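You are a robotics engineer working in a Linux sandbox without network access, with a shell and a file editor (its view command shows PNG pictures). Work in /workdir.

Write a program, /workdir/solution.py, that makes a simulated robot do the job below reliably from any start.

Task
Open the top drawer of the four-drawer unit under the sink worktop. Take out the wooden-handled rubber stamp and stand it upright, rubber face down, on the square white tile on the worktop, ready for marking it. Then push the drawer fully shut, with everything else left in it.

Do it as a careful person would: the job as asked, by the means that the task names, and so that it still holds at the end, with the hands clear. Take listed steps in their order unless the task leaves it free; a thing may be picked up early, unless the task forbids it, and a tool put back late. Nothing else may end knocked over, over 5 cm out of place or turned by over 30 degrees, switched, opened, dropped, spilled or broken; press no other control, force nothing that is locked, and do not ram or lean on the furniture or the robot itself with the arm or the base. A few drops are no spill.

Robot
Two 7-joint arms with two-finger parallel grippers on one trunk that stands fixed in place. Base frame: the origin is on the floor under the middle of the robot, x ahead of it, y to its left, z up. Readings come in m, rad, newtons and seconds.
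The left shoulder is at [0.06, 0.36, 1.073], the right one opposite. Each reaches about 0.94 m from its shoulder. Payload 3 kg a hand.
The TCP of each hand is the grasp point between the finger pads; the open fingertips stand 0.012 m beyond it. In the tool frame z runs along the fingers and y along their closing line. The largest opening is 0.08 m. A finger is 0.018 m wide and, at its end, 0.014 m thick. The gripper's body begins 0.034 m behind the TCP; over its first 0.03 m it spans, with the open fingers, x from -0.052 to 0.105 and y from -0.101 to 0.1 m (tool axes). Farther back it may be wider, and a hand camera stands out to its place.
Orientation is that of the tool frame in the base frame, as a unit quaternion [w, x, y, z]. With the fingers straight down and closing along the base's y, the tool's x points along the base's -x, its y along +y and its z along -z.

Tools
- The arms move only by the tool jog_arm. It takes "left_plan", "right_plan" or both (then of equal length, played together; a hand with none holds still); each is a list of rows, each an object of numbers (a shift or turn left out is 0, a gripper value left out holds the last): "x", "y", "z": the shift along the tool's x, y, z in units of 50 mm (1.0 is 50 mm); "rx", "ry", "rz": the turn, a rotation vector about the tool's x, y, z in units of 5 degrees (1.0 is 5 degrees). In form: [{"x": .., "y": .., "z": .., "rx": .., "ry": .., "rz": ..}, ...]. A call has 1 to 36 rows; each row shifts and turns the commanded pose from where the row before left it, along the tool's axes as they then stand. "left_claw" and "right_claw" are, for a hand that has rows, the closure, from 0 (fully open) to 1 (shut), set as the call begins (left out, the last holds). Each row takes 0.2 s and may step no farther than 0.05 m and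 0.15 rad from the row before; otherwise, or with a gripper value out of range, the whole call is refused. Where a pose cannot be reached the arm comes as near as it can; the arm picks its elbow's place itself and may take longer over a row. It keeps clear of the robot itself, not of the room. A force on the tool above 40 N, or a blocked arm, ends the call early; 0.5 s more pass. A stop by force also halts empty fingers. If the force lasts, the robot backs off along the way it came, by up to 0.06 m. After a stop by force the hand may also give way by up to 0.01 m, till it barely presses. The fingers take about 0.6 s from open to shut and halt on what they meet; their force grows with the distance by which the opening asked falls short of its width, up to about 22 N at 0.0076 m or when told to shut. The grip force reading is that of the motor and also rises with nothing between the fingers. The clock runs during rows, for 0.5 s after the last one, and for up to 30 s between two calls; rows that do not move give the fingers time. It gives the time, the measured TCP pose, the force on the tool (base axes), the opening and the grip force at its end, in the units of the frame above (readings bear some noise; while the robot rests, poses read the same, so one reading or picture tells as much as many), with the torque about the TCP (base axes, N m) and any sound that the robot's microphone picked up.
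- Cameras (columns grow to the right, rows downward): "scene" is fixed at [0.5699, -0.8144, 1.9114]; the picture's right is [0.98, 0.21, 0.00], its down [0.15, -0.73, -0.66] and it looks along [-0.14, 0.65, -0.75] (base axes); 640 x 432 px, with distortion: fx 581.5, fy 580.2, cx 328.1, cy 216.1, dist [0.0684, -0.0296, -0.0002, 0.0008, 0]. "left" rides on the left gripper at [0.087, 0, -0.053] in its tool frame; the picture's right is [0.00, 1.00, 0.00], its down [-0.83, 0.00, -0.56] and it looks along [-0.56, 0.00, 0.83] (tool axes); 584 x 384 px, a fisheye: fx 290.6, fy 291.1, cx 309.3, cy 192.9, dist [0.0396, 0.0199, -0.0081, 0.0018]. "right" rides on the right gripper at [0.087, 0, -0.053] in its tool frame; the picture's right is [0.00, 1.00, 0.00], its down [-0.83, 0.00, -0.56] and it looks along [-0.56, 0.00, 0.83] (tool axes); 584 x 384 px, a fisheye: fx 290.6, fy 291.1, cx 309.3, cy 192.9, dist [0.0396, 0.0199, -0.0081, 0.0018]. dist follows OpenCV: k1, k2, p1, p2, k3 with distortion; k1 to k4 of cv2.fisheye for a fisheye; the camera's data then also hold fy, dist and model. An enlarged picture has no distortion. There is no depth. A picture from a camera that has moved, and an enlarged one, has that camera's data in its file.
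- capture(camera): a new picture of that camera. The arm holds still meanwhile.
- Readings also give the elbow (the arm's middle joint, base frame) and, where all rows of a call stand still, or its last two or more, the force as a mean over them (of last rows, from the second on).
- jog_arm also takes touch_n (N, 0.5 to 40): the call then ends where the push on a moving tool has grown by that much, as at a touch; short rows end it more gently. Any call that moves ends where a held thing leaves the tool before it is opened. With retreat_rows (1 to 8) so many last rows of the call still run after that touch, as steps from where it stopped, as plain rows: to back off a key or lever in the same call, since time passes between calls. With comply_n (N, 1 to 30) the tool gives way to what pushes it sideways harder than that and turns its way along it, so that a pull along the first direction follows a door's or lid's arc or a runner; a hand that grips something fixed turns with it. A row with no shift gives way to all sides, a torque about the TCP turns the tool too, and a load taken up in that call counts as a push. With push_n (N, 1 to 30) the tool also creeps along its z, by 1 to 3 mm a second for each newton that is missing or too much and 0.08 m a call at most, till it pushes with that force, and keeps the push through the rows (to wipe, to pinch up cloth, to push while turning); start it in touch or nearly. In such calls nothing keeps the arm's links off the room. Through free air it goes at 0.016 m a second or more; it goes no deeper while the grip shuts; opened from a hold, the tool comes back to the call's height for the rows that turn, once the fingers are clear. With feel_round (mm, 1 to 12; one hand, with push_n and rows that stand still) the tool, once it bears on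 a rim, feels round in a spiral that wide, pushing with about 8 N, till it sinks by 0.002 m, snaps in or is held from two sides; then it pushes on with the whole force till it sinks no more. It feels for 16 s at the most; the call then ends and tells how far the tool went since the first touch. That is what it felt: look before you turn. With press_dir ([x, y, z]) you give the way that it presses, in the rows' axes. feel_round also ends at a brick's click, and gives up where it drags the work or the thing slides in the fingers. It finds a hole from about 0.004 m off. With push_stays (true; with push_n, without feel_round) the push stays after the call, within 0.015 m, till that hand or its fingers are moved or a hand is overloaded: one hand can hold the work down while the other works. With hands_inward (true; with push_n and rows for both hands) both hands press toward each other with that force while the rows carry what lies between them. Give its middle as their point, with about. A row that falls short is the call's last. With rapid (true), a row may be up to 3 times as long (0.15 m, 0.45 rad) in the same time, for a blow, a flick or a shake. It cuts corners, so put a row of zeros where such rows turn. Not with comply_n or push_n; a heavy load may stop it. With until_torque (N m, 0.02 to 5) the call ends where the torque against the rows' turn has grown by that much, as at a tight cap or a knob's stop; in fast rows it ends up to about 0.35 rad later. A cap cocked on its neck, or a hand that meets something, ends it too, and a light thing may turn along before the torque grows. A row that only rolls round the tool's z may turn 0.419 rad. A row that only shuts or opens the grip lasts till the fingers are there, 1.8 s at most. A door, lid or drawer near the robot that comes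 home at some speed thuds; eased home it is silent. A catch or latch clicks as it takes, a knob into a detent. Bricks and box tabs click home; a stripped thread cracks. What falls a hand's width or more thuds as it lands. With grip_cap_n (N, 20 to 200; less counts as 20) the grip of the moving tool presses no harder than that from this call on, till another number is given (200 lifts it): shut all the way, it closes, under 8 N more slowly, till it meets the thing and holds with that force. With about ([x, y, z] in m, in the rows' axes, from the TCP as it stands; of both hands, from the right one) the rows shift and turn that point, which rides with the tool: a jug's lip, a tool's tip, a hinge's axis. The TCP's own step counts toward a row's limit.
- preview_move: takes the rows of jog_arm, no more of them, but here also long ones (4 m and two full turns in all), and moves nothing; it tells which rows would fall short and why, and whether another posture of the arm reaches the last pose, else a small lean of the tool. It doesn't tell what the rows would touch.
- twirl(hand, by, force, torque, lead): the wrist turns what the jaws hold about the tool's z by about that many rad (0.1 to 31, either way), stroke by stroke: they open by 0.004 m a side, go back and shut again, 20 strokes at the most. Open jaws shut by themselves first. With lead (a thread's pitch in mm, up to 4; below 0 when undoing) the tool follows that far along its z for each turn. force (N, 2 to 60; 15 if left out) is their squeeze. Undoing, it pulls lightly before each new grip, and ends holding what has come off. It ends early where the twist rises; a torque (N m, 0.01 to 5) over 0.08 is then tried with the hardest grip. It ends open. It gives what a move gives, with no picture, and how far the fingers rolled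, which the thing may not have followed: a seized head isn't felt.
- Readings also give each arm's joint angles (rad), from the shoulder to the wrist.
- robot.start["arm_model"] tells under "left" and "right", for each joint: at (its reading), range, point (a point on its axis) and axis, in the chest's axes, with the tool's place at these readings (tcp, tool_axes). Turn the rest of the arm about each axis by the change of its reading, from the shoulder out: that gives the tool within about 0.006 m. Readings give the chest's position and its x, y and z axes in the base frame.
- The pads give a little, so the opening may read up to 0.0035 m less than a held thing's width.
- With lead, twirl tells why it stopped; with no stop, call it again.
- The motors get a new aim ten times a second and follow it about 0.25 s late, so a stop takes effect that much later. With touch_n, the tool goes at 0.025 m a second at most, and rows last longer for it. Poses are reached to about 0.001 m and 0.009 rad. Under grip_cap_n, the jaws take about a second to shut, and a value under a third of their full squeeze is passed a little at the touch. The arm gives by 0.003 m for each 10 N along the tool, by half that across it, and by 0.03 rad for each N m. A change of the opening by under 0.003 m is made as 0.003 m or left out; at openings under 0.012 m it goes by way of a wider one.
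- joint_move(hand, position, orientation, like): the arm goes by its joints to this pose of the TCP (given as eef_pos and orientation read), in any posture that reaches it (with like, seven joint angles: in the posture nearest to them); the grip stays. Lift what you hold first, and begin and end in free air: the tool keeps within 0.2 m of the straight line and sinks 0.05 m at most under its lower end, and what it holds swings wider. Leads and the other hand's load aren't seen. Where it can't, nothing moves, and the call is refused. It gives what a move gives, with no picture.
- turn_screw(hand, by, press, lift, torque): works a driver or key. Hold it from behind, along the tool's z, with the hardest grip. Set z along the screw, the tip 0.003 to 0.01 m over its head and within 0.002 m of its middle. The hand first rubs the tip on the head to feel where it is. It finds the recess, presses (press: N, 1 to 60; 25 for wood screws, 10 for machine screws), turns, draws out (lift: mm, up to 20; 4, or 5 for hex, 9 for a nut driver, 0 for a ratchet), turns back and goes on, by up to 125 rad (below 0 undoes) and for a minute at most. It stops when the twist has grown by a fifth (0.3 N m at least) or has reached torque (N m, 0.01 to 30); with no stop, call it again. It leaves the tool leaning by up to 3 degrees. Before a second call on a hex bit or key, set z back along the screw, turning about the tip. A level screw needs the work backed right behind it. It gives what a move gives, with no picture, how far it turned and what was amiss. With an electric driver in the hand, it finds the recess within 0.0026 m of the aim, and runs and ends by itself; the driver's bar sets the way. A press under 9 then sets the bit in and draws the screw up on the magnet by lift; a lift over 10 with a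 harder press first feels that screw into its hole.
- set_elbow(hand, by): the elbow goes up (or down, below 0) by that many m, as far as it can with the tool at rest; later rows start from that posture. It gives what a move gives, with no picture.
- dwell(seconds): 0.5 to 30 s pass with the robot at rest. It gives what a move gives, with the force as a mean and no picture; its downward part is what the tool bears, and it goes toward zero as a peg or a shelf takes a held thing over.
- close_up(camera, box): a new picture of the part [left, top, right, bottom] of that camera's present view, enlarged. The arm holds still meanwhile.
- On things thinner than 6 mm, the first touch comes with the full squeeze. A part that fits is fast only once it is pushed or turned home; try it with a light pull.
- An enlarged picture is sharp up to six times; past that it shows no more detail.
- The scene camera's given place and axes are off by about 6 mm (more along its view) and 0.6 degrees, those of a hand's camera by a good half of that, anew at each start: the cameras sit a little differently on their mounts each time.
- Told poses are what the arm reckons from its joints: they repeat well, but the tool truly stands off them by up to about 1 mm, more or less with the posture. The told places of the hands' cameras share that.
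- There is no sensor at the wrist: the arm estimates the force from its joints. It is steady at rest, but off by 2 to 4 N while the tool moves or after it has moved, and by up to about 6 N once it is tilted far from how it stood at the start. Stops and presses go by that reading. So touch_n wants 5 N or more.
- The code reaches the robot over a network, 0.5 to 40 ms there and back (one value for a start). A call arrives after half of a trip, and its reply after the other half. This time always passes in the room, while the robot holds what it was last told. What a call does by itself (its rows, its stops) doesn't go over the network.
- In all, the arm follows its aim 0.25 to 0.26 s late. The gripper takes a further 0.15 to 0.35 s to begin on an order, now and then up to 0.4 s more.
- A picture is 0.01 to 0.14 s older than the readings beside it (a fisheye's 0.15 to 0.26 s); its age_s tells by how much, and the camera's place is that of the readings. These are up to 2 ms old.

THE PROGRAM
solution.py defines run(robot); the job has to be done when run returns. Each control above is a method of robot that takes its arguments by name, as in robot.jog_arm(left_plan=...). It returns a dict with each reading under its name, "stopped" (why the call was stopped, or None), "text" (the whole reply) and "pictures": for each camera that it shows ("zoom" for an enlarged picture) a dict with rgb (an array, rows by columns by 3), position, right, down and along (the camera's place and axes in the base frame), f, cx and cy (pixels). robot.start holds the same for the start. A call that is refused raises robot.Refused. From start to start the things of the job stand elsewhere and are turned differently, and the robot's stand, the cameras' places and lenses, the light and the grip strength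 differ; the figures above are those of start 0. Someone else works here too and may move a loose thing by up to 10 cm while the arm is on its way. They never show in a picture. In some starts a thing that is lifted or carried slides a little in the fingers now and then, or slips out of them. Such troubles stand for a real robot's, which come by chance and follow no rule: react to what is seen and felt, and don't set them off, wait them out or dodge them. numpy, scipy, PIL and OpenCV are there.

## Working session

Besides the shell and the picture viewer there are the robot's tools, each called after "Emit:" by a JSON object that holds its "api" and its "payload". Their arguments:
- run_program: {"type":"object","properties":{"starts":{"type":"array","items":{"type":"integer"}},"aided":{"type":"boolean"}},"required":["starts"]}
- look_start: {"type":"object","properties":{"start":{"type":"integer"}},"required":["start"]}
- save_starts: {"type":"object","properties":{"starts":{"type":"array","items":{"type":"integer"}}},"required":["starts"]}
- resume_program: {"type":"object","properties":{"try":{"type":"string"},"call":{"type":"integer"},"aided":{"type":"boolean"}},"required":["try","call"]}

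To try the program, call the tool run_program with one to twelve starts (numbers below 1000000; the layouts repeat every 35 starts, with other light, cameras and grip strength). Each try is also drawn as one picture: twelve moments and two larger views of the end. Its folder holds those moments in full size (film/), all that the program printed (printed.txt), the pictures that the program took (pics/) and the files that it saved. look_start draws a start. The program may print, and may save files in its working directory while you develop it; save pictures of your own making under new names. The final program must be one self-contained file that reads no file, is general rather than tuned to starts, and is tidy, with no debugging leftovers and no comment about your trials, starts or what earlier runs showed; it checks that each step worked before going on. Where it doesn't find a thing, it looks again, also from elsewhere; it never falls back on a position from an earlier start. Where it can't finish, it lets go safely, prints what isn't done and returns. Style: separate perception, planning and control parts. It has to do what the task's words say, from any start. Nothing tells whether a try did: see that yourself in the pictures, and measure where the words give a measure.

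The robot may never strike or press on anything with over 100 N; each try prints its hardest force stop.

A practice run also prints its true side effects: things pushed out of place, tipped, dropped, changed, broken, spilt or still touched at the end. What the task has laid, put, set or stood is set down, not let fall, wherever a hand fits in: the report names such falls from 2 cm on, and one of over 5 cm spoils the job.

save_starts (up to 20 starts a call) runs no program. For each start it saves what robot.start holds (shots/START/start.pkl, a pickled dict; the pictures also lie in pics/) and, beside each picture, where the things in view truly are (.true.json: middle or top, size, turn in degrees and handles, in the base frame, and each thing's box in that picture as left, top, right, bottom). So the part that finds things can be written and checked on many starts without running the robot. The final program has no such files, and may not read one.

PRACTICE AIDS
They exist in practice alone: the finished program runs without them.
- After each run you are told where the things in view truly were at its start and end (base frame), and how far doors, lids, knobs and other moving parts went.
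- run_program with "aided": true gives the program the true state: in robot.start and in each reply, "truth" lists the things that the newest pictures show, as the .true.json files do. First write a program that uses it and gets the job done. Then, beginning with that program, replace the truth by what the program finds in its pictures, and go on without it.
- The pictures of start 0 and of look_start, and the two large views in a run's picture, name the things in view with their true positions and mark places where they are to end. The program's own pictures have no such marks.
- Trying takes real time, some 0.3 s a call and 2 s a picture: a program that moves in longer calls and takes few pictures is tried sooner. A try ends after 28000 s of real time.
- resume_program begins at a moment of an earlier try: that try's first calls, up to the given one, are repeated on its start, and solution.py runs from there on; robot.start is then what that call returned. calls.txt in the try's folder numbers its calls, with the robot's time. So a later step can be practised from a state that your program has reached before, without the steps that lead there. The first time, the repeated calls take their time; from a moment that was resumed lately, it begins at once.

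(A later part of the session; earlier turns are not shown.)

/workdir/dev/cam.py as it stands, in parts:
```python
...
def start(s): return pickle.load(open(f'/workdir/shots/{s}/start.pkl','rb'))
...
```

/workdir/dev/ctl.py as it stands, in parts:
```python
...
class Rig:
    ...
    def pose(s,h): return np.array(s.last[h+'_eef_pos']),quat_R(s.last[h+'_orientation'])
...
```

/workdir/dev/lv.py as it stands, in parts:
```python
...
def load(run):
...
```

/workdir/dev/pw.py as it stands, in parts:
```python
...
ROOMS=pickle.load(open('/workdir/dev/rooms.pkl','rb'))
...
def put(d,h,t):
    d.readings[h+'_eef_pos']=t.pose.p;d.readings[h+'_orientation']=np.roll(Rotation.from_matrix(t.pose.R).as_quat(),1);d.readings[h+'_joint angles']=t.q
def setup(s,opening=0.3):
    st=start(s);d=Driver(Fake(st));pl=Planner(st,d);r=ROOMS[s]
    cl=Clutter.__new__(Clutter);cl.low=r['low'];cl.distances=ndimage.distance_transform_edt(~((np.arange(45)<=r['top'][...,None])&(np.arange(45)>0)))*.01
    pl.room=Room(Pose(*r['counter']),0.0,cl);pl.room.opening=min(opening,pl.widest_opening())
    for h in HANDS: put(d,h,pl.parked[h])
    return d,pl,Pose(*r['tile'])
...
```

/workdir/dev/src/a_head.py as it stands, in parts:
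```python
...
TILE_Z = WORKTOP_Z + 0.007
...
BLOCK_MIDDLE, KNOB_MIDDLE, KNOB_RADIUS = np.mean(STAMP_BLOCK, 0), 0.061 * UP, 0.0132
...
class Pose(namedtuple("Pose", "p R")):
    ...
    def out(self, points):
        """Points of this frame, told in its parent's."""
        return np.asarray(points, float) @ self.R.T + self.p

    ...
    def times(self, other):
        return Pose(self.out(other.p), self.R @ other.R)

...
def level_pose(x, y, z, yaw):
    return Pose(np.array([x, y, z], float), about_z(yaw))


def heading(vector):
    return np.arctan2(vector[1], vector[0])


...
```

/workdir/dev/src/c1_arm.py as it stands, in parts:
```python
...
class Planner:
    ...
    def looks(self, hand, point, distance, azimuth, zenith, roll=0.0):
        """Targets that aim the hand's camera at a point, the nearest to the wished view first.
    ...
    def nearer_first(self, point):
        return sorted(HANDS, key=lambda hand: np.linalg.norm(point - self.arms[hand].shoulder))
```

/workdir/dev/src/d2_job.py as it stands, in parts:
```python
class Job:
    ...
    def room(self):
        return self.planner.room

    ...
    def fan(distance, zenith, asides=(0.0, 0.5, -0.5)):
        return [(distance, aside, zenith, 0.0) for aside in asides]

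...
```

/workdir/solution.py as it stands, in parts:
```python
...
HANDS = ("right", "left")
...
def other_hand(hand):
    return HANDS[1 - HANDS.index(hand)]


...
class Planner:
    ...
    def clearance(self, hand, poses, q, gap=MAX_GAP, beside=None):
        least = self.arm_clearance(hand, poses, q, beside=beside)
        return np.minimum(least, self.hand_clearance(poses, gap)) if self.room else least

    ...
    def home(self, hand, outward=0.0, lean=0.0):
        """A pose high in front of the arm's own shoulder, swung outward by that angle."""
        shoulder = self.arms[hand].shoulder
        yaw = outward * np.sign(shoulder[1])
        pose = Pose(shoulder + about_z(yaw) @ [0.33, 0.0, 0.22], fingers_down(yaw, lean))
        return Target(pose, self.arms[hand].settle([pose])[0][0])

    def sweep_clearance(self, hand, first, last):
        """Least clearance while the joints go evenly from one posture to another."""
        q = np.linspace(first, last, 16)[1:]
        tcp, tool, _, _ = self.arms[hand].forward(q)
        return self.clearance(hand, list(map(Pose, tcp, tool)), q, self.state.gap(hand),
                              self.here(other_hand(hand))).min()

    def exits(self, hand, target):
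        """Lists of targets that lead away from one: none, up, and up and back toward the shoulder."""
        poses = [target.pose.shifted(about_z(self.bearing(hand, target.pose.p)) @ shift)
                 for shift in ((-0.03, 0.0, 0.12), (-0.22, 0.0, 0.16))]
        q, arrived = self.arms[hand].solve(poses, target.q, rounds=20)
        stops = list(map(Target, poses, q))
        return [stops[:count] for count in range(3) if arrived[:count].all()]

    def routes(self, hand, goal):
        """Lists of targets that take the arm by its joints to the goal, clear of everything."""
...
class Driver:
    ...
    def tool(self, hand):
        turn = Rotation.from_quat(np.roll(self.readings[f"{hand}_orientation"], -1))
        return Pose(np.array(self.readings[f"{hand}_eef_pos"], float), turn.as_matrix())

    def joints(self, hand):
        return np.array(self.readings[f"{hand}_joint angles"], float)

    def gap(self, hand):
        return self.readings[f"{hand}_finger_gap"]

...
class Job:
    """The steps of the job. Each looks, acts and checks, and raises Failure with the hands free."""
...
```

```bash
cd /workdir; sed -n 760,1130p solution.py; cat dev/build.sh; cat dev/debug.py
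```

```text
    """Whether the stamp is upright with all of its face well inside the tile."""
    corners = tile.into(stamp.out(box_corners(STAMP_BLOCK)))
    return stamp.R[2, 2] > 0.98 and np.abs(corners[:, :2]).max() < TILE_SIDE / 2 - 0.003

# ======================================================================================
# Planning
# ======================================================================================

class Arm:
    """Kinematics of one arm, for many postures (rows of seven angles) at once."""

    REST = np.array([0.15, -0.3, 0.1, 2.1, 0.0, 1.3, 0.25])     # elbow up, fingers down
    BALL_RADII = np.array([0.075, 0.075, 0.085, 0.07, 0.07, 0.068, 0.052, 0.045, 0.048, 0.048, 0.048])
    PEDESTAL_RADII = np.array([0.08, 0.08, 0.08, 0.095, 0.11])

    def __init__(self, start, hand):
        model = start["arm_model"][hand]
        chest = Pose(np.array(start["chest position"], float), np.array(start["chest axes"], float).T)
        self.at = np.array(model["at"], float)
        self.low, self.high = np.array(model["range"], float).T
        self.pivots = chest.out(model["point"])
        axes = np.array(model["axis"], float) @ chest.R.T
        self.axes = axes / np.linalg.norm(axes, axis=1, keepdims=True)
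        u, _, vt = np.linalg.svd(np.array(model["tool_axes"], float).T)
        self.tool = chest.times(Pose(np.array(model["tcp"], float), u @ vt))
        self.shoulder = self.pivots[1]

    def forward(self, q):
        """TCP positions, tool axes, and each joint's pivot and axis."""
        turn, shift = np.tile(np.eye(3), (len(q), 1, 1)), np.zeros((len(q), 3))
        pivots, axes = [], []
        for joint in range(7):
            pivots.append(turn @ self.pivots[joint] + shift)
            axes.append(turn @ self.axes[joint])
            turn = turn @ rotation(np.outer(q[:, joint] - self.at[joint], self.axes[joint]))
            shift = pivots[-1] - turn @ self.pivots[joint]
        return turn @ self.tool.p + shift, turn @ self.tool.R, np.stack(pivots, 1), np.stack(axes, 1)

    def solve(self, poses, q, rounds=12, ease=0.0):
        """Postures near q for these poses, and which of them arrive.

        With ease, the spare freedom is used to get the joints away from their ends.
        """
        p, R = np.array([pose.p for pose in poses]), np.array([pose.R for pose in poses])
        q = np.array(np.broadcast_to(q, (len(p), 7)), float)
        middle, half = (self.low + self.high) / 2, (self.high - self.low) / 2
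        for done in range(rounds + 1):
            tcp, tool, pivots, axes = self.forward(q)
            error = np.hstack([p - tcp, 0.3 * rotation_vector(R @ tool.transpose(0, 2, 1))])
            if done == rounds:
                break
            columns = np.concatenate([np.cross(axes, tcp[:, None] - pivots), 0.3 * axes], 2)
            jacobian = columns.transpose(0, 2, 1)
            inverse = columns @ np.linalg.inv(jacobian @ columns + 2e-4 * np.eye(6))
            step = (inverse @ error[..., None])[..., 0]
            if ease and done < rounds - 8:
                wish = -ease * ((q - middle) / half) ** 5 / half
                wish[:, 2] -= 0.1 * q[:, 2]
                step += wish - (inverse @ jacobian @ wish[..., None])[..., 0]
            step *= np.minimum(1, 0.4 / np.maximum(np.abs(step).max(1, keepdims=True), 1e-9))
            q = np.clip(q + step, self.low, self.high)
        return q, np.linalg.norm(error, axis=1) < 0.001

    def settle(self, poses, seeds=()):
        """The freest elbow-up posture found for each pose, and its freedom (below 0: none)."""
        best, most = np.tile(self.REST, (len(poses), 1)), np.full(len(poses), -1.0)
        rolled = [self.REST + roll * np.eye(7)[6] for roll in (1.0, -2.4)]
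        for seed in (*seeds, *rolled):
            q, arrived = self.solve(poses, seed, rounds=40, ease=1.0)
            freedom = np.where(arrived & (np.abs(q[:, 2]) < 1.3), self.freedom(q), -1.0)
            better = freedom > most + 0.02
            best[better], most[better] = q[better], freedom[better]
        return best, most

    def freedom(self, q):
        """Angle left to the nearest joint end, or to the elbow's full stretch."""
        return np.minimum(np.minimum(q - self.low, self.high - q).min(1), q[:, 3] - 0.47)

    def balls(self, q):
        """Centres of balls (of BALL_RADII) that cover the links, from shoulder to flange."""
        tcp, tool, pivots, axes = self.forward(q)
        shoulder, upper, elbow, wrist = (pivots[:, joint] for joint in (1, 2, 3, 4))
        forearm = axes[:, 4] * np.sign(np.sum(axes[:, 4] * (elbow - wrist), 1, keepdims=True))
        return np.stack([(shoulder + upper) / 2, 0.15 * shoulder + 0.85 * upper, elbow,
                         wrist + 0.26 * forearm, wrist + 0.14 * forearm, wrist,
                         wrist + 0.088 * axes[:, 5], wrist + 0.09 * forearm + 0.075 * axes[:, 5],
                         *(tcp - back * tool[:, :, 2] for back in (0.245, 0.19, 0.14))], 1)

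    def pedestal(self, q):
        """Centres of balls (of PEDESTAL_RADII) that cover the arm's shoulder and foot."""
        barrel = 0.06 * self.forward(q)[3][:, 1]
        column = (np.broadcast_to(-depth * UP, barrel.shape) for depth in (0.09, 0.18, 0.27))
        return self.shoulder + np.stack([barrel, -barrel, *column], 1)


class Room:
    """The counter with its drawer, its clutter and the stamp where that stands free, as obstacles."""

    UNSURVEYED = (((0.0, WORKTOP_END, 0.9), (0.63, 1.6, 1.02)), ((0.35, WORKTOP_END, 0.9), (0.63, 1.6, 1.15)))

    def __init__(self, counter, opening=0.0, clutter=None, stamp=None):
        self.counter, self.opening, self.clutter, self.stamp = counter, opening, clutter, stamp

    def opened(self, opening):
        return Room(self.counter, opening, self.clutter, self.stamp)

    def distance(self, points, reaching=None):
        """Distance from points of the base frame to the nearest obstacle, but for the one reached for."""
        local = self.counter.into(points).astype(np.float32)
        drawer = (*DRAWER_BODY, DRAWER_BOTTOM, *([] if reaching == "handle" else [DRAWER_HANDLE]))
        distances = [box_distance(local, box) for box in (*FITTINGS, *(slid_out(box, self.opening) for box in drawer))]
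        if self.clutter:
            distances.append(self.clutter.distance(local))
        else:
            distances += [box_distance(local, box) for box in self.UNSURVEYED]
        if self.stamp is not None and reaching != "stamp":
            distances += [box_distance(self.stamp.into(points), box) for box in STAMP_BOXES]
        return np.min(distances, 0)

    def screens(self):
        """The (frame, box) pairs that can hide what lies in the drawer."""
        return [(self.counter, box) for box in (WORKTOP, *(slid_out(box, self.opening) for box in DRAWER_BODY))]

    def level_under(self, point, tile):
        """The height of the tile, worktop or drawer floor under a point; or None."""
        x, y, z = self.counter.into(point)
        if z > WORKTOP_Z - 0.02 and x > 0 and WORKTOP_END < y < SINK_RIM + 0.05:
            return TILE_Z if np.abs(tile.into(point)[:2]).max() < TILE_SIDE / 2 else WORKTOP_Z
        if DRAWER_FRONT - self.opening < x < 0.01 and abs(y) < DRAWER_HALF + 0.005:
            return DRAWER_FLOOR
        return None

    def support_at(self, view, pixel, tile):
        """The height of what bears a low thing seen at that pixel; or None."""
        for height in (WORKTOP_Z, DRAWER_FLOOR):
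            level = self.level_under(view.at_height(pixel, height + 0.015), tile)
            if level is not None and abs(level - height) < 0.02:
                return level
        return None


# A tool pose with the posture to hold it in.
Target = namedtuple("Target", "pose q")
# A way to hold the handle: which finger is on top, the hand's yaw, its place along the
# bar, and its pitch once the drawer is well out.
Hold = namedtuple("Hold", "hand side yaw along pitch")
# A way to slide the drawer from one opening to another.
Stroke = namedtuple("Stroke", "cost hold first last entry")
# A way to grip the stamp: its kind, the tool's pose, the fingers' opening before and after
# they shut, and the stamp in the tool's frame then.
Grip = namedtuple("Grip", "cost style pose gap width held")
# A grip with an arm that can make it, and the way in.
Pick = namedtuple("Pick", "cost hand grip entry")
# Where to put the stamp down: a point, whether upright, and if not, the azimuth for its knob (None: any).
Goal = namedtuple("Goal", "point upright knob", defaults=(True, None))

READY_GAP = 0.038       # the fingers' opening round the handle or the knob
ROLL_OPENING = 0.09     # from here outward the hand on the handle may be pitched
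CARRY_Z = 0.97          # the lowest that the stamp's face is carried
MARGIN = 0.004          # the least room round the hand; half of it at the stamp
HOVER = 0.07            # over a grip or a set-down, for a last look

# Where a fallen stamp can be pinched: a point, the stamp's axis to close along, the width there.
PINCHES = (*(((x, y, 0.0105), 2, 0.021) for x in (0.023, -0.023) for y in (0.009, 0.0, -0.009)),
           *(((0.0, y, 0.012), 0, 0.06) for y in (0.009, 0.0, -0.009)),
           *(((x, 0.0, 0.012), 1, 0.03) for x in (0.02, -0.02)),
           *((KNOB_MIDDLE, axis, 2 * KNOB_RADIUS) for axis in (0, 1)))


def over(grip, height):
    """The pose from which the open fingers slide down to a grip, on either side of the stamp."""
    closing = grip.R[:, 1]
    way = UP - closing[2] * closing
    return grip.shifted(min(height, HOVER) * way / way[2] + max(height - HOVER, 0.0) * UP)


def knob_grips(stamp, ahead=(1.0, 0.0, 0.0)):
    """Grips all round the knob, in which the stamp can be stood up. A style is the lean and the cant.

    Some of those on an upright stamp face straight ahead, to fit along a wall.
    """
    upright = stamp.R[2, 2] > 0.9
    slight = itertools.product((0.0, 0.15, -0.15, 0.3, -0.3, 0.45, -0.45), (0.0, 0.15, -0.15, 0.3, -0.3, 0.42, -0.42))
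    strong = itertools.product((0.6, 0.72, 0.85, -0.6, -0.72, -0.85, -1.0, -1.15, -1.3, -1.5), (0.0, 0.3, -0.3))
    first = heading(ahead @ stamp.R if upright else stamp.R[2])
    spins = first + np.radians(np.arange(0, 360, 10 if stamp.R[2, 2] > 0.3 else 180))
    shorts = (0.002,) if upright and not in_drawer(stamp) else (0.002, 0.007)      # the TCP, of the knob's middle
    for (lean, cant), short in itertools.product((*slight, *strong), shorts):
        cost = 0.4 * abs(lean) + max(lean - 0.2, 0) + 1.5 * abs(cant) + 100 * short
        tilted = fingers_down(0.0, lean, cant)
        for spin in spins:
            relative = level_pose(*KNOB_MIDDLE, spin).times(Pose(-short * tilted[:, 2], tilted))
            pose = stamp.times(relative)
            if abs(pose.R[2, 1]) < 0.45 and (upright or pose.R[2, 2] < -0.7):
                yield Grip(cost, (lean, cant), pose, READY_GAP, 2 * KNOB_RADIUS, relative.inverse())


def pinch_grips(stamp):
    """Grips that only serve to fetch a fallen stamp.

    Made askew, they turn it square to the pads. Made off centre, they rake it out of a corner.
    """
    skin = stamp.out(STAMP_SKIN)
    askew, leans = 0.22 * np.array([0, 1, -1, 2, -2, 3, -3]), (0.0, 0.3, -0.3, 0.6, -0.6)
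    for (point, axis, width), side, rake in itertools.product(PINCHES, (1, -1), (0, 1, -1)):
        closing = side * stamp.R[:, axis]
        if abs(closing[2]) > 0.6:
            continue
        gap = MAX_GAP if rake else np.clip(width + 0.018, READY_GAP, MAX_GAP)
        aside = rake * ((gap - width) / 2 - 0.006)
        twists, cants = (askew, askew[:3]) if rake else (askew[:5], askew[:5])
        for twist, cant, lean, short in itertools.product(twists, cants, leans, (0.004, 0.008)):
            axes = fingers_down(heading(closing) - np.pi / 2 + twist, lean, np.arcsin(closing[2]) + cant)
            centred = Pose(stamp.out(point) - short * axes[:, 2], axes)
            pose = centred.shifted(aside * axes[:, 1])
            near = np.vstack([over(pose, height).into(skin) for height in (0.0, 0.02)])
            if min(box_distance(near, box).min() for box in (PALM, *finger_boxes(gap))) > 0.002:
                held = centred.inverse().times(stamp.turned(turn_between(closing, axes[:, 1]), point))
                cost = abs(twist) + 1.2 * abs(cant) + 0.3 * abs(lean) + 1.5 * abs(rake) + 250 * short
                yield Grip(cost, (axis, twist, cant, lean, rake), pose, gap, width, held)


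class Candidates:
    """Paths of one arm, followed pose by pose side by side. Each keeps its worst margins."""

    def __init__(self, planner, hand, q, alive, margin=MARGIN):
        self.planner, self.hand, self.q, self.margin = planner, hand, np.array(q), margin
        self.alive = np.array(alive)
        self.freedom, self.hand_room, self.arm_room = np.full((3, len(self.q)), np.inf)

    def step(self, poses, reaching, room=None, gap=READY_GAP, held=None):
        live = np.flatnonzero(self.alive)
        if len(live) == 0:
            return
        planner, arm, poses = self.planner, self.planner.arms[self.hand], [poses[i] for i in live]
        q, arrived = arm.solve(poses, self.q[live], rounds=16, ease=0.5)
        self.q[live] = q
        for worst, margin in ((self.freedom, np.where(arrived, arm.freedom(q), -1.0)),
                              (self.hand_room, planner.hand_clearance(poses, gap, reaching, room, held)),
                              (self.arm_room, planner.arm_clearance(self.hand, poses, q, room))):
            worst[live] = np.minimum(worst[live], margin)
        self.alive &= (self.freedom > 0.1) & (self.hand_room > self.margin) & (self.arm_room > 0.015)

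    def costs(self, wanted_room):
        risk = (2 * np.maximum(0.5 - self.freedom, 0) + 2 * np.maximum(1 - self.hand_room / wanted_room, 0) ** 2
                + 20 * np.maximum(0.06 - self.arm_room, 0))
        return np.where(self.alive, risk, np.inf)


class Planner:
    """Chooses tool poses, postures and paths. It reads the robot's state and moves nothing.

    One arm works at a time, with the other one parked.
    """

    def __init__(self, start, state):
        self.arms = {hand: Arm(start, hand) for hand in HANDS}
        self.state = state
        self.room = None
        self.shunned = []       # tool poses of grips that have failed
        self.body = np.vstack([box_surface(PALM, 0.006, True), *(box_surface(box, 0.025) for box in HAND_BODY)])
        self.parked = {hand: self.home(hand, 0.8) for hand in HANDS}

    # ---- clearances ----

    def hand_clearance(self, poses, gap, reaching=None, room=None, held=None):
        """Clearance from the room of the hand, and of the stamp if it is held."""
        parts = [self.body, *(box_surface(box, 0.01, True) for box in finger_boxes(gap))]
        if held is not None:
            parts += [held.out(box_surface(box, 0.02)) for box in STAMP_BOXES]
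        local = np.vstack(parts)
        return (room or self.room).distance(np.array([pose.out(local) for pose in poses]), reaching).min(1)

    def arm_clearance(self, hand, poses, q, room=None, beside=None):
        """Clearance of the links from the room, and of links and hand from the robot itself."""
        arm, other, radii = self.arms[hand], self.arms[other_hand(hand)], Arm.BALL_RADII
        beside = beside or self.parked[other_hand(hand)]
        balls = arm.balls(q)
        corners = np.vstack([box_corners(box) for box in (*HAND_BODY, *finger_boxes(MAX_GAP))])
        points = np.concatenate([balls, [pose.out(corners) for pose in poses]], 1)
        sizes = np.r_[radii, np.zeros(len(corners))]
        least = np.min([(box_distance(points, box) - sizes).min(1) for box in ROBOT_BODY], 0)
        theirs = np.vstack([other.balls(beside.q[None])[0], other.pedestal(beside.q[None])[0],
                            beside.pose.out([[0.0, 0.0, -0.06]])])
        gaps = np.linalg.norm(points[:, :, None] - theirs, axis=3) - np.r_[radii, Arm.PEDESTAL_RADII, 0.12]
        least = np.minimum(least, (gaps.min(2) - sizes).min(1))
        gaps = np.linalg.norm(points[:, 5:, None] - arm.pedestal(q)[:, None], axis=3) - Arm.PEDESTAL_RADII
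        least = np.minimum(least, (gaps.min(2) - sizes[5:]).min(1))
        room = room or self.room
        return np.minimum(least, (room.distance(balls) - radii).min(1)) if room else least

    def clearance(self, hand, poses, q, gap=MAX_GAP, beside=None):
        least = self.arm_clearance(hand, poses, q, beside=beside)
        return np.minimum(least, self.hand_clearance(poses, gap)) if self.room else least

    # ---- moves through free air ----

    def here(self, hand):
        return Target(self.state.tool(hand), self.state.joints(hand))

    def home(self, hand, outward=0.0, lean=0.0):
        """A pose high in front of the arm's own shoulder, swung outward by that angle."""
        shoulder = self.arms[hand].shoulder
        yaw = outward * np.sign(shoulder[1])
        pose = Pose(shoulder + about_z(yaw) @ [0.33, 0.0, 0.22], fingers_down(yaw, lean))
        return Target(pose, self.arms[hand].settle([pose])[0][0])

    def sweep_clearance(self, hand, first, last):
        """Least clearance while the joints go evenly from one posture to another."""
        q = np.linspace(first, last, 16)[1:]
        tcp, tool, _, _ = self.arms[hand].forward(q)
        return self.clearance(hand, list(map(Pose, tcp, tool)), q, self.state.gap(hand),
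                              self.here(other_hand(hand))).min()

    def exits(self, hand, target):
        """Lists of targets that lead away from one: none, up, and up and back toward the shoulder."""
        poses = [target.pose.shifted(about_z(self.bearing(hand, target.pose.p)) @ shift)
                 for shift in ((-0.03, 0.0, 0.12), (-0.22, 0.0, 0.16))]
        q, arrived = self.arms[hand].solve(poses, target.q, rounds=20)
        stops = list(map(Target, poses, q))
        return [stops[:count] for count in range(3) if arrived[:count].all()]

    def routes(self, hand, goal):
        """Lists of targets that take the arm by its joints to the goal, clear of everything."""
        here = self.here(hand)
        ends = self.clearance(hand, [here.pose, goal.pose], np.array([here.q, goal.q]), self.state.gap(hand),
                              self.here(other_hand(hand))) - 0.003
        needed = np.clip(ends.min(), 0.005, 0.03)
        ways = itertools.product(([], [self.home(hand)]), self.exits(hand, goal), self.exits(hand, here))
        for between, arrive, leave in sorted(ways, key=lambda way: 2.5 * len(way[0]) + len(way[1]) + len(way[2])):
            chain = [here, *leave, *between, *arrive[::-1], goal]
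            legs = list(zip(chain, chain[1:]))
            if all(self.sweep_clearance(hand, a.q, b.q) > (min(needed, ends[0]) if leave and a is here else needed)
                   for a, b in legs):
                yield [stop for a, b in legs for stop in self.short_swings(hand, a, b)]

    def short_swings(self, hand, first, last):
        """Targets along the joints' even way, so close together that the tool goes nearly straight."""
        count = int(np.ceil(max(np.abs(last.q - first.q)[:6].max() / 1.1, 1.0)))
        q = np.linspace(first.q, last.q, count + 1)
        tcp, tool, _, _ = self.arms[hand].forward(q)
        return [*map(Target, map(Pose, tcp[1:-1], tool[1:-1]), q[1:-1]), last]

    def looks(self, hand, point, distance, azimuth, zenith, roll=0.0):
        """Targets that aim the hand's camera at a point, the nearest to the wished view first.

        The camera looks along the azimuth and leans by zenith from straight down.
        """
        wishes, poses = [], []
        for farther, aside, flatter, rolled in itertools.product(
                (0.0, 0.06, 0.13, 0.22), (0.0, 0.3, -0.3, 0.6, -0.6), (0.0, 0.2, -0.2, 0.4, 0.6), (0.0, 0.35, -0.35)):
            axes = (about_z(azimuth + aside) @ rotation([0.0, -zenith - flatter, 0.0])
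                    @ np.array([[0.0, 1.0, 0.0], [1.0, 0.0, 0.0], [0.0, 0.0, -1.0]]) @ about_z(roll + rolled))
            camera = Pose(point - (distance + farther) * axes[:, 2], axes)
            poses.append(camera.times(self.state.camera_on_tool[hand].inverse()))
            wishes.append(5 * farther + abs(aside) + 1.5 * abs(flatter) + 1.2 * abs(rolled))
        q, freedom = self.arms[hand].settle(poses)
        cost = np.array(wishes) + 2 * np.maximum(0.35 - freedom, 0)
        for i in np.argsort(cost):
            if freedom[i] > 0.15 and self.clearance(hand, [poses[i]], q[[i]])[0] > 0.04:
                yield Target(poses[i], q[i])

    def bearing(self, hand, point):
        """The azimuth of a point as seen from the arm's shoulder."""
        return heading(point - self.arms[hand].shoulder)

    def nearer_first(self, point):
        return sorted(HANDS, key=lambda hand: np.linalg.norm(point - self.arms[hand].shoulder))

    # ---- the drawer ----

#!/bin/bash
# usage: build.sh [extra files appended]
cd /workdir/dev
cat src/*.py "$@" > /workdir/solution.py
python3 -m py_compile /workdir/solution.py && wc -l /workdir/solution.py
rm -rf /workdir/__pycache__


# ---- dev only ----
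import pickle, time
DBG = []
_run = run
def run(robot):
    np.set_printoptions(precision=3, suppress=True, linewidth=200)
    log = {'views': [], 'events': []}; J = []
    trace = open('trace.txt', 'w')
    def T(*a): print(*a, file=trace, flush=True)
    def who():
        import sys
        f = sys._getframe(2); names = []
        while f:
            if isinstance(f.f_locals.get('self'), Job): names.append(f.f_code.co_name)
            f = f.f_back
        return '/'.join(n for n in names[::-1] if n not in ('attempt', '<genexpr>', 'w'))
    init = Job.__init__
    def init2(s, r): J.append(s); init(s, r)
    Job.__init__ = init2
    call = Driver.call
    def call2(s, name, **a):
        try: r = call(s, name, **a)
        except Failure as e: T('REFUSED', name, who(), e); raise
        n = len(log['events']) + 1; log['events'].append((name, who(), r.get('truth')))
        h = a.get('hand') or a.get('camera') or ('left' if 'left_plan' in a else 'right')
        job = J[0]; c = job.room.counter if job.room else level_pose(0, 0, 0, 0)
        extra = ''
        if name == 'preview_move': extra = 'SHORT ' + ' '.join(l for l in r['text'].split('\n') if 'row' in l)[:300] if 'fall short' in r['text'] else 'ok'
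        if name == 'joint_move' and np.abs(s.joints(h) - a['like']).max() > 0.15: extra = 'posture off %s' % (s.joints(h) - a['like'])
        if name in ('capture', 'close_up'):
            v = s.view(h, r['pictures']['zoom' if name == 'close_up' else h])
            log['views'].append(dict(v.__dict__, rgb=cv2.imencode('.jpg', v.rgb[..., ::-1], [cv2.IMWRITE_JPEG_QUALITY, 98, cv2.IMWRITE_JPEG_SAMPLING_FACTOR, cv2.IMWRITE_JPEG_SAMPLING_FACTOR_444])[1], told=tuple(v.told), tool=tuple(v.tool), hand=h, who=who(), call=n, truth=r.get('truth'),
                opening=job.room.opening if job.room else 0, stamp=job.stamp and tuple(job.stamp), tile=job.tile and tuple(job.tile)))
            extra = 'view %d' % (len(log['views']) - 1)
        if name in ('jog_arm', 'joint_move') and job.room:
            ac = job.planner.arm_clearance(h, [s.tool(h)], s.joints(h)[None], beside=job.planner.here(other_hand(h)))[0]
            if ac < 0.025: extra += ' ARM %.0f q %s' % (1000 * ac, s.joints(h))
        snd = [l for l in r['text'].split('\n') if 'sound' in l.lower() or 'leant' in l or 'heard' in l.lower()]
        if name != 'dwell': T(n, '%.0f' % s.readings['clock'], name, h[0], who(), c.into(s.tool(h).p), 'g%.4f' % s.gap(h), 'F', np.round(np.array(s.readings[h + '_force']) @ c.R, 1), r.get('stopped') or '', extra, *snd)
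        return r
    Driver.call = call2
    G = globals()
    def wrap(name, fmt):
        f = G[name]
        def w(*a, **k):
            DBG.clear(); r = f(*a, **k); T('   ', name, fmt(r, a), np.array(DBG[-1]) if DBG else ''); return r
        G[name] = w
    def P(p):
        if p is None: return None
        c = J[0].room.counter if J[0].room else level_pose(0, 0, 0, 0)
        return '%s base %s yaw %.1f up %.2f' % (c.into(p.p), np.round(p.p[:2], 4).tolist(), np.degrees(heading(p.R[:, 0])), p.R[2, 2])
    wrap('find_counter', lambda r, a: P(r)); wrap('refine_counter', lambda r, a: P(r)); wrap('find_tile', lambda r, a: P(r))
    wrap('find_opening', lambda r, a: r and '%.4f' % r); wrap('spot_stamp', lambda r, a: ' ; '.join('%s %.2f' % (P(x.stamp), x.agreement) for x in r[:3]))
    wrap('measure_stamp', lambda r, a: P(r)); wrap('check_stamp', lambda r, a: P(r)); wrap('check_held', lambda r, a: 'same' if r is a[1] else P(r))
    ts = Job.take_stamp
    def ts2(s, pick): T('    pick', pick.hand, pick.grip.style, '%.2f' % pick.cost, 'room %.1f' % (1000 * s.planner.hand_clearance([pick.grip.pose], pick.grip.gap, 'stamp')[0])); return ts(s, pick)
    Job.take_stamp = ts2
    th = Job.take_handle
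    def th2(s, hold, p): T('    hold', tuple(hold), p); return th(s, hold, p)
    Job.take_handle = th2
    t0 = time.process_time()
    try: _run(robot)
    finally:
        job = J[0]; log['mounts'] = job.driver.mounts; log['counter'] = job.room and tuple(job.room.counter)
        log['start'] = [dict(v.__dict__, told=tuple(v.told), tool=tuple(v.tool), hand=h) for h, v in zip(HANDS, job.overviews)]
        pickle.dump(log, open('log.pkl', 'wb'))
        T('cpu %.0f' % (time.process_time() - t0), job.driver.mounts)
```

```bash
cd /workdir/dev; cp ../solution.py solution_026_027.py; cp -r src src_v3
cat > dump.py <<'EOF'


_rest = Job.rest
def rest2(s):
    r = s.room
    pickle.dump(dict(start={k: v for k, v in s.driver.robot.start.items() if k != 'pictures'}, counter=tuple(r.counter), opening=r.opening, stamp=r.stamp and tuple(r.stamp),
                     q={h: s.driver.joints(h) for h in HANDS}, tool={h: tuple(s.driver.tool(h)) for h in HANDS}, tile=tuple(s.tile)), open('end.pkl', 'wb'))
    p = s.planner
    for hand in HANDS:
        here, goal = p.here(hand), p.parked[hand]
        print(hand, here.q, goal.q, 'ends', p.clearance(hand, [here.pose, goal.pose], np.array([here.q, goal.q]), s.driver.gap(hand), p.here(other_hand(hand))), 'exits', len(p.exits(hand, here)), len(p.exits(hand, goal)),
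              'direct', p.sweep_clearance(hand, here.q, goal.q), 'home', p.sweep_clearance(hand, here.q, p.home(hand).q), p.sweep_clearance(hand, p.home(hand).q, goal.q), 'routes', len(list(p.routes(hand, goal))))
    return _rest(s)
Job.rest = rest2
EOF
./build.sh debug.py dump.py; cat pw.py; cat mk_rooms.py; cat tr.sh
```

```text
1949 /workdir/solution.py
# planner workbench
from lv import *
ROOMS=pickle.load(open('/workdir/dev/rooms.pkl','rb'))
class Fake:
    def __init__(s,st): s.start=st
def put(d,h,t):
    d.readings[h+'_eef_pos']=t.pose.p;d.readings[h+'_orientation']=np.roll(Rotation.from_matrix(t.pose.R).as_quat(),1);d.readings[h+'_joint angles']=t.q
def setup(s,opening=0.3):
    st=start(s);d=Driver(Fake(st));pl=Planner(st,d);r=ROOMS[s]
    cl=Clutter.__new__(Clutter);cl.low=r['low'];cl.distances=ndimage.distance_transform_edt(~((np.arange(45)<=r['top'][...,None])&(np.arange(45)>0)))*.01
    pl.room=Room(Pose(*r['counter']),0.0,cl);pl.room.opening=min(opening,pl.widest_opening())
    for h in HANDS: put(d,h,pl.parked[h])
    return d,pl,Pose(*r['tile'])
def lying(counter,x,y,yaw,level,side=1):
    """block middle over x,y of the counter frame; yaw: where the knob points (counter frame)"""
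    R=about_z(yaw+np.pi/2*side)@rotation([np.pi/2*side,0,0])
    return counter.times(Pose(np.array([x,y,level+.015])-R@BLOCK_MIDDLE,R))
from lv import *
import glob,os
out=pickle.load(open('rooms.pkl','rb')) if os.path.exists('rooms.pkl') else {}
for d in sorted(sum((glob.glob('/workdir/runs/%s_start*/log.pkl'%a) for a in sys.argv[1:]),[])):
    run=d.split('/')[-2];s=int(run.split('start')[1])
    L=load(run);V=[v for v in L['views'] if v.who.startswith('survey')][2:8]
    c=L['counter'];tile=find_tile(V,c)
    if tile is None: print(run,'no tile');continue
    cl=Clutter(V,c,tile);out[s%35]=dict(counter=tuple(c),tile=tuple(tile),low=cl.low,top=(cl.distances<=0).sum(2).astype(np.int8),run=run)
    print(s,out[s%35]['top'][20:46,40:].max(),end='; ',flush=True)
pickle.dump(out,open('rooms.pkl','wb'))
#!/bin/bash
# tr.sh run from to
sed 's/stand_stamp\///; s/move_stamp\///; s/slide_drawer\///; s/\/views_of//; s/ base \[[^]]*\]//; s/; the commanded pose.*//' /workdir/runs/$1/trace.txt | tr -s ' ' | awk -v a=$2 -v b=$3 '/^[0-9]/{n=$1} n>=a&&n<=b' | cut -c1-${4:-190}
```

Emit:
{"api": "run_program", "payload": {"starts": [75]}}

```text
start 75: the program ran to its end; ended at 235 s after 132 calls; force stops 0; side effects: none; picture: runs/028_start75/film.png
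truly, at the start (base frame, m): top worktop drawer middle [0.771, -0.256, 0.788], slid to 0.0 (shut 0.0, open 0.475); blank tile middle [0.799, -0.252, 0.913], turned -175.0 degrees; storage jar lid middle [0.706, -0.423, 1.004], turned -135.0 degrees; storage jar middle [0.706, -0.423, 0.96], turned -135.0 degrees; sponge middle [0.791, -0.055, 0.926]
truly, at the end (base frame, m): top worktop drawer middle [0.771, -0.256, 0.788], slid to 0.0 (shut 0.0, open 0.475); rubber stamp middle [0.802, -0.255, 0.954], turned -138.0 degrees; blank tile middle [0.799, -0.252, 0.913], turned -175.0 degrees
truly, parts that move: top worktop drawer slides from 0 (shut) to 475 (open) mm: 0 at the start, 0 to 300.3 on the way, 0 at the end; water spray trigger turns from 0 (shut) to 20 (open) degrees: -0 at the start, -0 to -0 on the way, -0 at the end; second worktop drawer slides from 0 (shut) to 475 (open) mm: 0 at the start, 0 to 0 on the way, 0 at the end; third worktop drawer slides from 0 (shut) to 475 (open) mm: 0 at the start, 0 to 0 on the way, 0 at the end
The stamp stands on the tile and the drawer is shut.
right [ 0.213  0.272  0.045  1.696 -0.55   1.023 -0.887] [-0.382 -0.697 -0.255  2.112 -0.164  1.709  0.197] ends [0.046 0.174] exits 3 3 direct -0.01 home 0.03358156485759739 0.17388530748735015 routes 15
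left [-0.384 -0.693 -0.255  2.108 -0.164  1.709  0.194] [-0.383 -0.696 -0.255  2.111 -0.164  1.709  0.197] ends [0.174 0.174] exits 3 3 direct 0.17390938833583874 home 0.17928936376075838 0.17390938833583874 routes 18
```

```bash
cd /workdir/dev; ./build.sh; cat lv.py; python3 mk_rooms.py 028; ls ../runs/027_start75/pics | tail -4; cat ../runs/027_start75/pics/$(ls ../runs/027_start75/pics | grep json | tail -1); echo; ./tr.sh 028_start75 112 140; grep -c REFUSED ../runs/02[3-8]_*/trace.txt | grep -v ':0'; python3 -c "
import pickle;print(sorted(pickle.load(open('rooms.pkl','rb'))))"; nproc
```

```text
1866 /workdir/solution.py
import pickle,glob,time,sys,re
from cam import start,truth
exec(open('/workdir/solution.py').read().split('# ---- dev only')[0])
np.set_printoptions(precision=4,suppress=True,linewidth=200)
def load(run):
    log=pickle.load(open(f'/workdir/runs/{run}/log.pkl','rb'))
    def un(v):
        w=View.__new__(View);w.__dict__.update(v);w.told=Pose(*v['told']);w.tool=Pose(*v['tool']);w.mount=log['mounts'][v['hand']]
        if w.rgb.ndim<3: w.rgb=np.ascontiguousarray(cv2.imdecode(w.rgb,1)[...,::-1])
        for k in('stamp','tile'):
            if v.get(k): setattr(w,k,Pose(*v[k]))
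        return w
    log['views']=[un(v) for v in log['views']];log['start']=[un(v) for v in log['start']]
    log['counter']=log['counter'] and Pose(*log['counter']);s=log['s']=int(run.split('start')[1])
    log['T']=truth(s%35);dr=log['T']['top worktop drawer'];log['true_counter']=level_pose(*dr['handles'][0][:2],0,heading(-np.array(dr['axis'])))
    return log
def mont(ims,cols,w,out='/tmp/m.png'):
    ims=[np.clip(i,0,255).astype(np.uint8) for i in ims];ims=[cv2.cvtColor(i,cv2.COLOR_GRAY2RGB) if i.ndim==2 else i for i in ims]
    ims=[cv2.resize(i,(w,int(round(i.shape[0]*w/i.shape[1]))),interpolation=cv2.INTER_AREA if i.shape[1]>w else cv2.INTER_LINEAR) for i in ims]
    h=max(i.shape[0] for i in ims);rows=-(-len(ims)//cols);M=np.zeros((rows*h,cols*w,3),np.uint8)
    for k,i in enumerate(ims): M[k//cols*h:k//cols*h+i.shape[0],k%cols*w:k%cols*w+w]=i
    cv2.imwrite(out,M[...,::-1])
if __name__=='__main__':
    ims=[]
    for a in sys.argv[3:]:
        run,ks=a.split(':');L=load(run);ims+=[L['views'][int(k)].rgb for k in ks.split(',')]
    mont(ims,int(sys.argv[1]),int(sys.argv[2]))
75 4; 161_zoom.json
161_zoom.png
164_zoom.json
164_zoom.png
{"position": [0.7292, -0.1802, 1.1684], "right": [0.706, 0.7082, -0.0029], "down": [0.6532, -0.6496, 0.3889], "along": [0.2736, -0.2764, -0.9213], "f": 703.9, "cx": 305.8, "cy": 324.8, "age_s": 0.217}
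112 202 jog_arm r shut_drawer/take_handle [-0.095 -0. 0.804] g0.0378 F [ 1.4 0.8 -4.8] 
113 204 jog_arm r shut_drawer/take_handle [-0.095 -0. 0.806] g0.0117 F [ 1.1 0.2 -1.6] 
114 206 jog_arm r shut_drawer/slide_leg/slide [-0.035 0. 0.806] g0.0117 F [-2.9 -1.6 4.1] 
115 209 jog_arm r shut_drawer/slide_leg/slide [-0.003 0. 0.806] g0.0117 F [-0.1 -1.8 1.5] stopped in row 13 (right hand): the force on the tool changed by as much as was asked
116 211 jog_arm r shut_drawer/slide_drawer [-0.003 0. 0.806] g0.0378 F [ 0.8 -0.7 -3.9] 
117 212 jog_arm r shut_drawer/slide_drawer [-0.068 -0. 0.808] g0.0378 F [ 2.1 -0.4 -4.5] 
118 213 jog_arm r shut_drawer/slide_drawer [-0.068 -0. 0.809] g0.0378 F [ 2. -0.7 -5. ] 
119 215 jog_arm r shut_drawer/slide_drawer [-0.068 0.001 1.011] g0.0378 F [ 1.5 0.5 -5.1] 
120 217 joint_move r shut_drawer/measure_opening/aim/go/travel [-0.047 -0.049 0.981] g0.0378 F [ 2.1 1.3 -3. ] 
121 219 joint_move r shut_drawer/measure_opening/aim/go/travel [-0.053 0.001 1.071] g0.0378 F [ 0.7 -2.3 0.8] 
122 220 jog_arm r shut_drawer/measure_opening [-0.053 0.001 1.07 ] g0.0796 F [ 0.7 -2.3 0.8] 
124 222 close_up r shut_drawer/measure_opening [-0.053 0.001 1.07 ] g0.0796 F [ 0.8 -2.3 0.9] view 18
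 find_opening -0.0001 
125 224 joint_move r locate_stamp/search_views/aim/go/travel [0.176 0.024 1.164] g0.0796 F [-0.1 -0.6 -0.2] 
127 225 close_up r locate_stamp/search_views [0.176 0.025 1.165] g0.0796 F [ 0.1 -0.7 -0.1] view 19
 spot_stamp [0.267 0.023 0.917] yaw -138.7 up 1.00 0.99 
128 229 joint_move r locate_stamp/aim/go/travel [ 0.217 -0.027 1.107] g0.0796 F [ 2.1 0.9 -0.3] 
130 230 close_up r locate_stamp [ 0.217 -0.027 1.107] g0.0796 F [ 2. 1. -0.2] view 20
 measure_stamp [0.267 0.024 0.917] yaw -138.0 up 1.00 
 find_tile [0.264 0.024 0.917] yaw 5.0 up 1.00 
131 232 joint_move r rest/park/travel [ 0.199 -0.051 1.227] g0.0796 F [ 1.2 0.2 -1.3] 
132 235 joint_move r rest/park/travel [ 0.145 -0.581 1.293] g0.0796 F [ 0.1 -0.5 1. ] 
cpu 20 {'right': array([0.003, 0.001, 0.004, 0.002, 0.003, 0.002]), 'left': array([-0.001, 0.001, -0.004, 0.004, -0.001, 0. ])}
[0, 1, 2, 3, 4, 5, 6, 7, 8, 9, 10, 11, 12, 13, 14, 15, 16, 17, 18, 19, 20, 21, 22, 23, 24, 25, 26, 27, 29, 30, 31, 32, 33, 34]
2
```

```bash
cd /workdir/dev; cat > t90.py <<'EOF'
from pw import *
d,pl,tile=setup(5,0.0);c=pl.room.counter
pl.room.stamp=st=level_pose(*tile.p,-0.8)
pt=st.out(BLOCK_MIDDLE);h='right'
for dist,aside,zen,roll in Job.ALL_ROUND:
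    for t in itertools.islice(pl.looks(h,pt,dist,heading(c.R[:,0])+aside,zen,roll),2):
        put(d,h,t);goal=pl.parked[h]
        print(aside,t.pose.times(d.camera_on_tool[h]).p,t.q,'clear %.3f'%pl.clearance(h,[t.pose],t.q[None])[0],'exits',len(pl.exits(h,t)),'direct %.3f home %.3f'%(pl.sweep_clearance(h,t.q,goal.q),pl.sweep_clearance(h,t.q,pl.home(h).q)),'routes',[len(r) for r in pl.routes(h,goal)])
EOF
python3 t90.py
```

```text
1.3 [ 0.6924 -0.3121  1.1811] [ 0.2361  0.2598  0.0258  1.7155 -0.5475  1.0126 -0.8821] clear 0.048 exits 3 direct -0.010 home 0.037 routes [2, 3, 3, 2, 4, 5, 3, 3, 5, 4, 4, 4, 5, 5, 6]
1.3 [ 0.6697 -0.3249  1.2352] [ 0.2359  0.1521  0.0204  1.7307 -0.5162  1.0894 -0.942 ] clear 0.044 exits 3 direct -0.010 home 0.042 routes [2, 3, 3, 2, 4, 4, 3, 3, 5, 4, 4, 4, 5, 5, 6]
-1.3 [ 0.8583 -0.146   1.1811] [ 0.222   0.5231  0.1353  1.339  -0.5662  1.0754 -2.76  ] clear 0.118 exits 3 direct -0.010 home 0.067 routes [3, 3, 4, 5, 3, 4, 6, 4, 4, 5, 5, 5, 6]
-1.3 [ 0.8711 -0.1233  1.2352] [ 0.2692  0.6137  0.141   1.0619 -0.5462  1.2564 -2.8221] clear 0.141 exits 3 direct 0.005 home 0.097 routes [3, 4, 3, 4, 5, 4, 4, 5, 4, 5, 5, 5, 6, 6]
0.0 [ 0.7267 -0.1805  1.1685] [ 0.1466  0.7876 -0.0361  0.8006  0.1812  1.6745  0.9117] clear 0.041 exits 1 direct -0.010 home 0.025 routes []
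0.0 [ 0.7511 -0.1626  1.1685] [ 0.1769  0.7507 -0.0939  0.8769  0.2468  1.5896  1.1856] clear 0.041 exits 1 direct -0.010 home 0.037 routes [3, 4, 5]
0.5 [ 0.6787 -0.2171  1.1572] [ 0.1629  0.5932 -0.0047  1.1352  0.0448  1.5005  0.438 ] clear 0.056 exits 3 direct -0.010 home 0.011 routes [3, 4, 4, 5, 4, 5, 4, 5, 5, 6, 6]
0.5 [ 0.6376 -0.205   1.1279] [ 0.2056  0.3412 -0.0014  1.5968 -0.0529  1.1126  0.5097] clear 0.056 exits 3 direct -0.010 home 0.023 routes [3, 3, 4, 5, 3, 5, 4, 4, 5, 5, 6]
```

```bash
cd /workdir/dev; cat > t91.py <<'EOF'
from pw import *
rng=np.random.default_rng(0);n=bad=0;t0=time.time()
for s in sorted(ROOMS)[int(sys.argv[1])::2]:
    d,pl,tile=setup(s,0.3);c=pl.room.counter;out=[]
    for p in (tile.p,c.out([rng.uniform(.05,.38),rng.uniform(-.1,.08),TILE_Z])):
        pl.room.stamp=st=level_pose(*p,-0.8);pt=st.out(BLOCK_MIDDLE)
        for h in HANDS:
            for dist,aside,zen,roll in (*Job.ALL_ROUND,*Job.fan(.36,.5)):
                for t in itertools.islice(pl.looks(h,pt,dist,heading(c.R[:,0])+aside,zen,roll),1):
                    put(d,h,t);n+=1
                    if next(pl.routes(h,pl.parked[h]),None) is None: bad+=1;out.append((h,h==pl.nearer_first(pt)[0],aside,len(pl.exits(h,t)),round(pl.sweep_clearance(h,t.q,pl.home(h).q),3)))
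                    put(d,h,pl.parked[h])
    if out: print(s,out,flush=True)
print(n,bad,time.time()-t0)
EOF
OMP_NUM_THREADS=1 python3 t91.py 0 > /tmp/a0.txt & OMP_NUM_THREADS=1 python3 t91.py 1 > /tmp/a1.txt; wait; cat /tmp/a0.txt /tmp/a1.txt
```

```text
463 0 72.89184141159058
5 [('right', True, 0.0, 1, np.float64(0.025))]
17 [('right', False, -1.3, 1, np.float64(0.028))]
456 2 71.59947299957275
```

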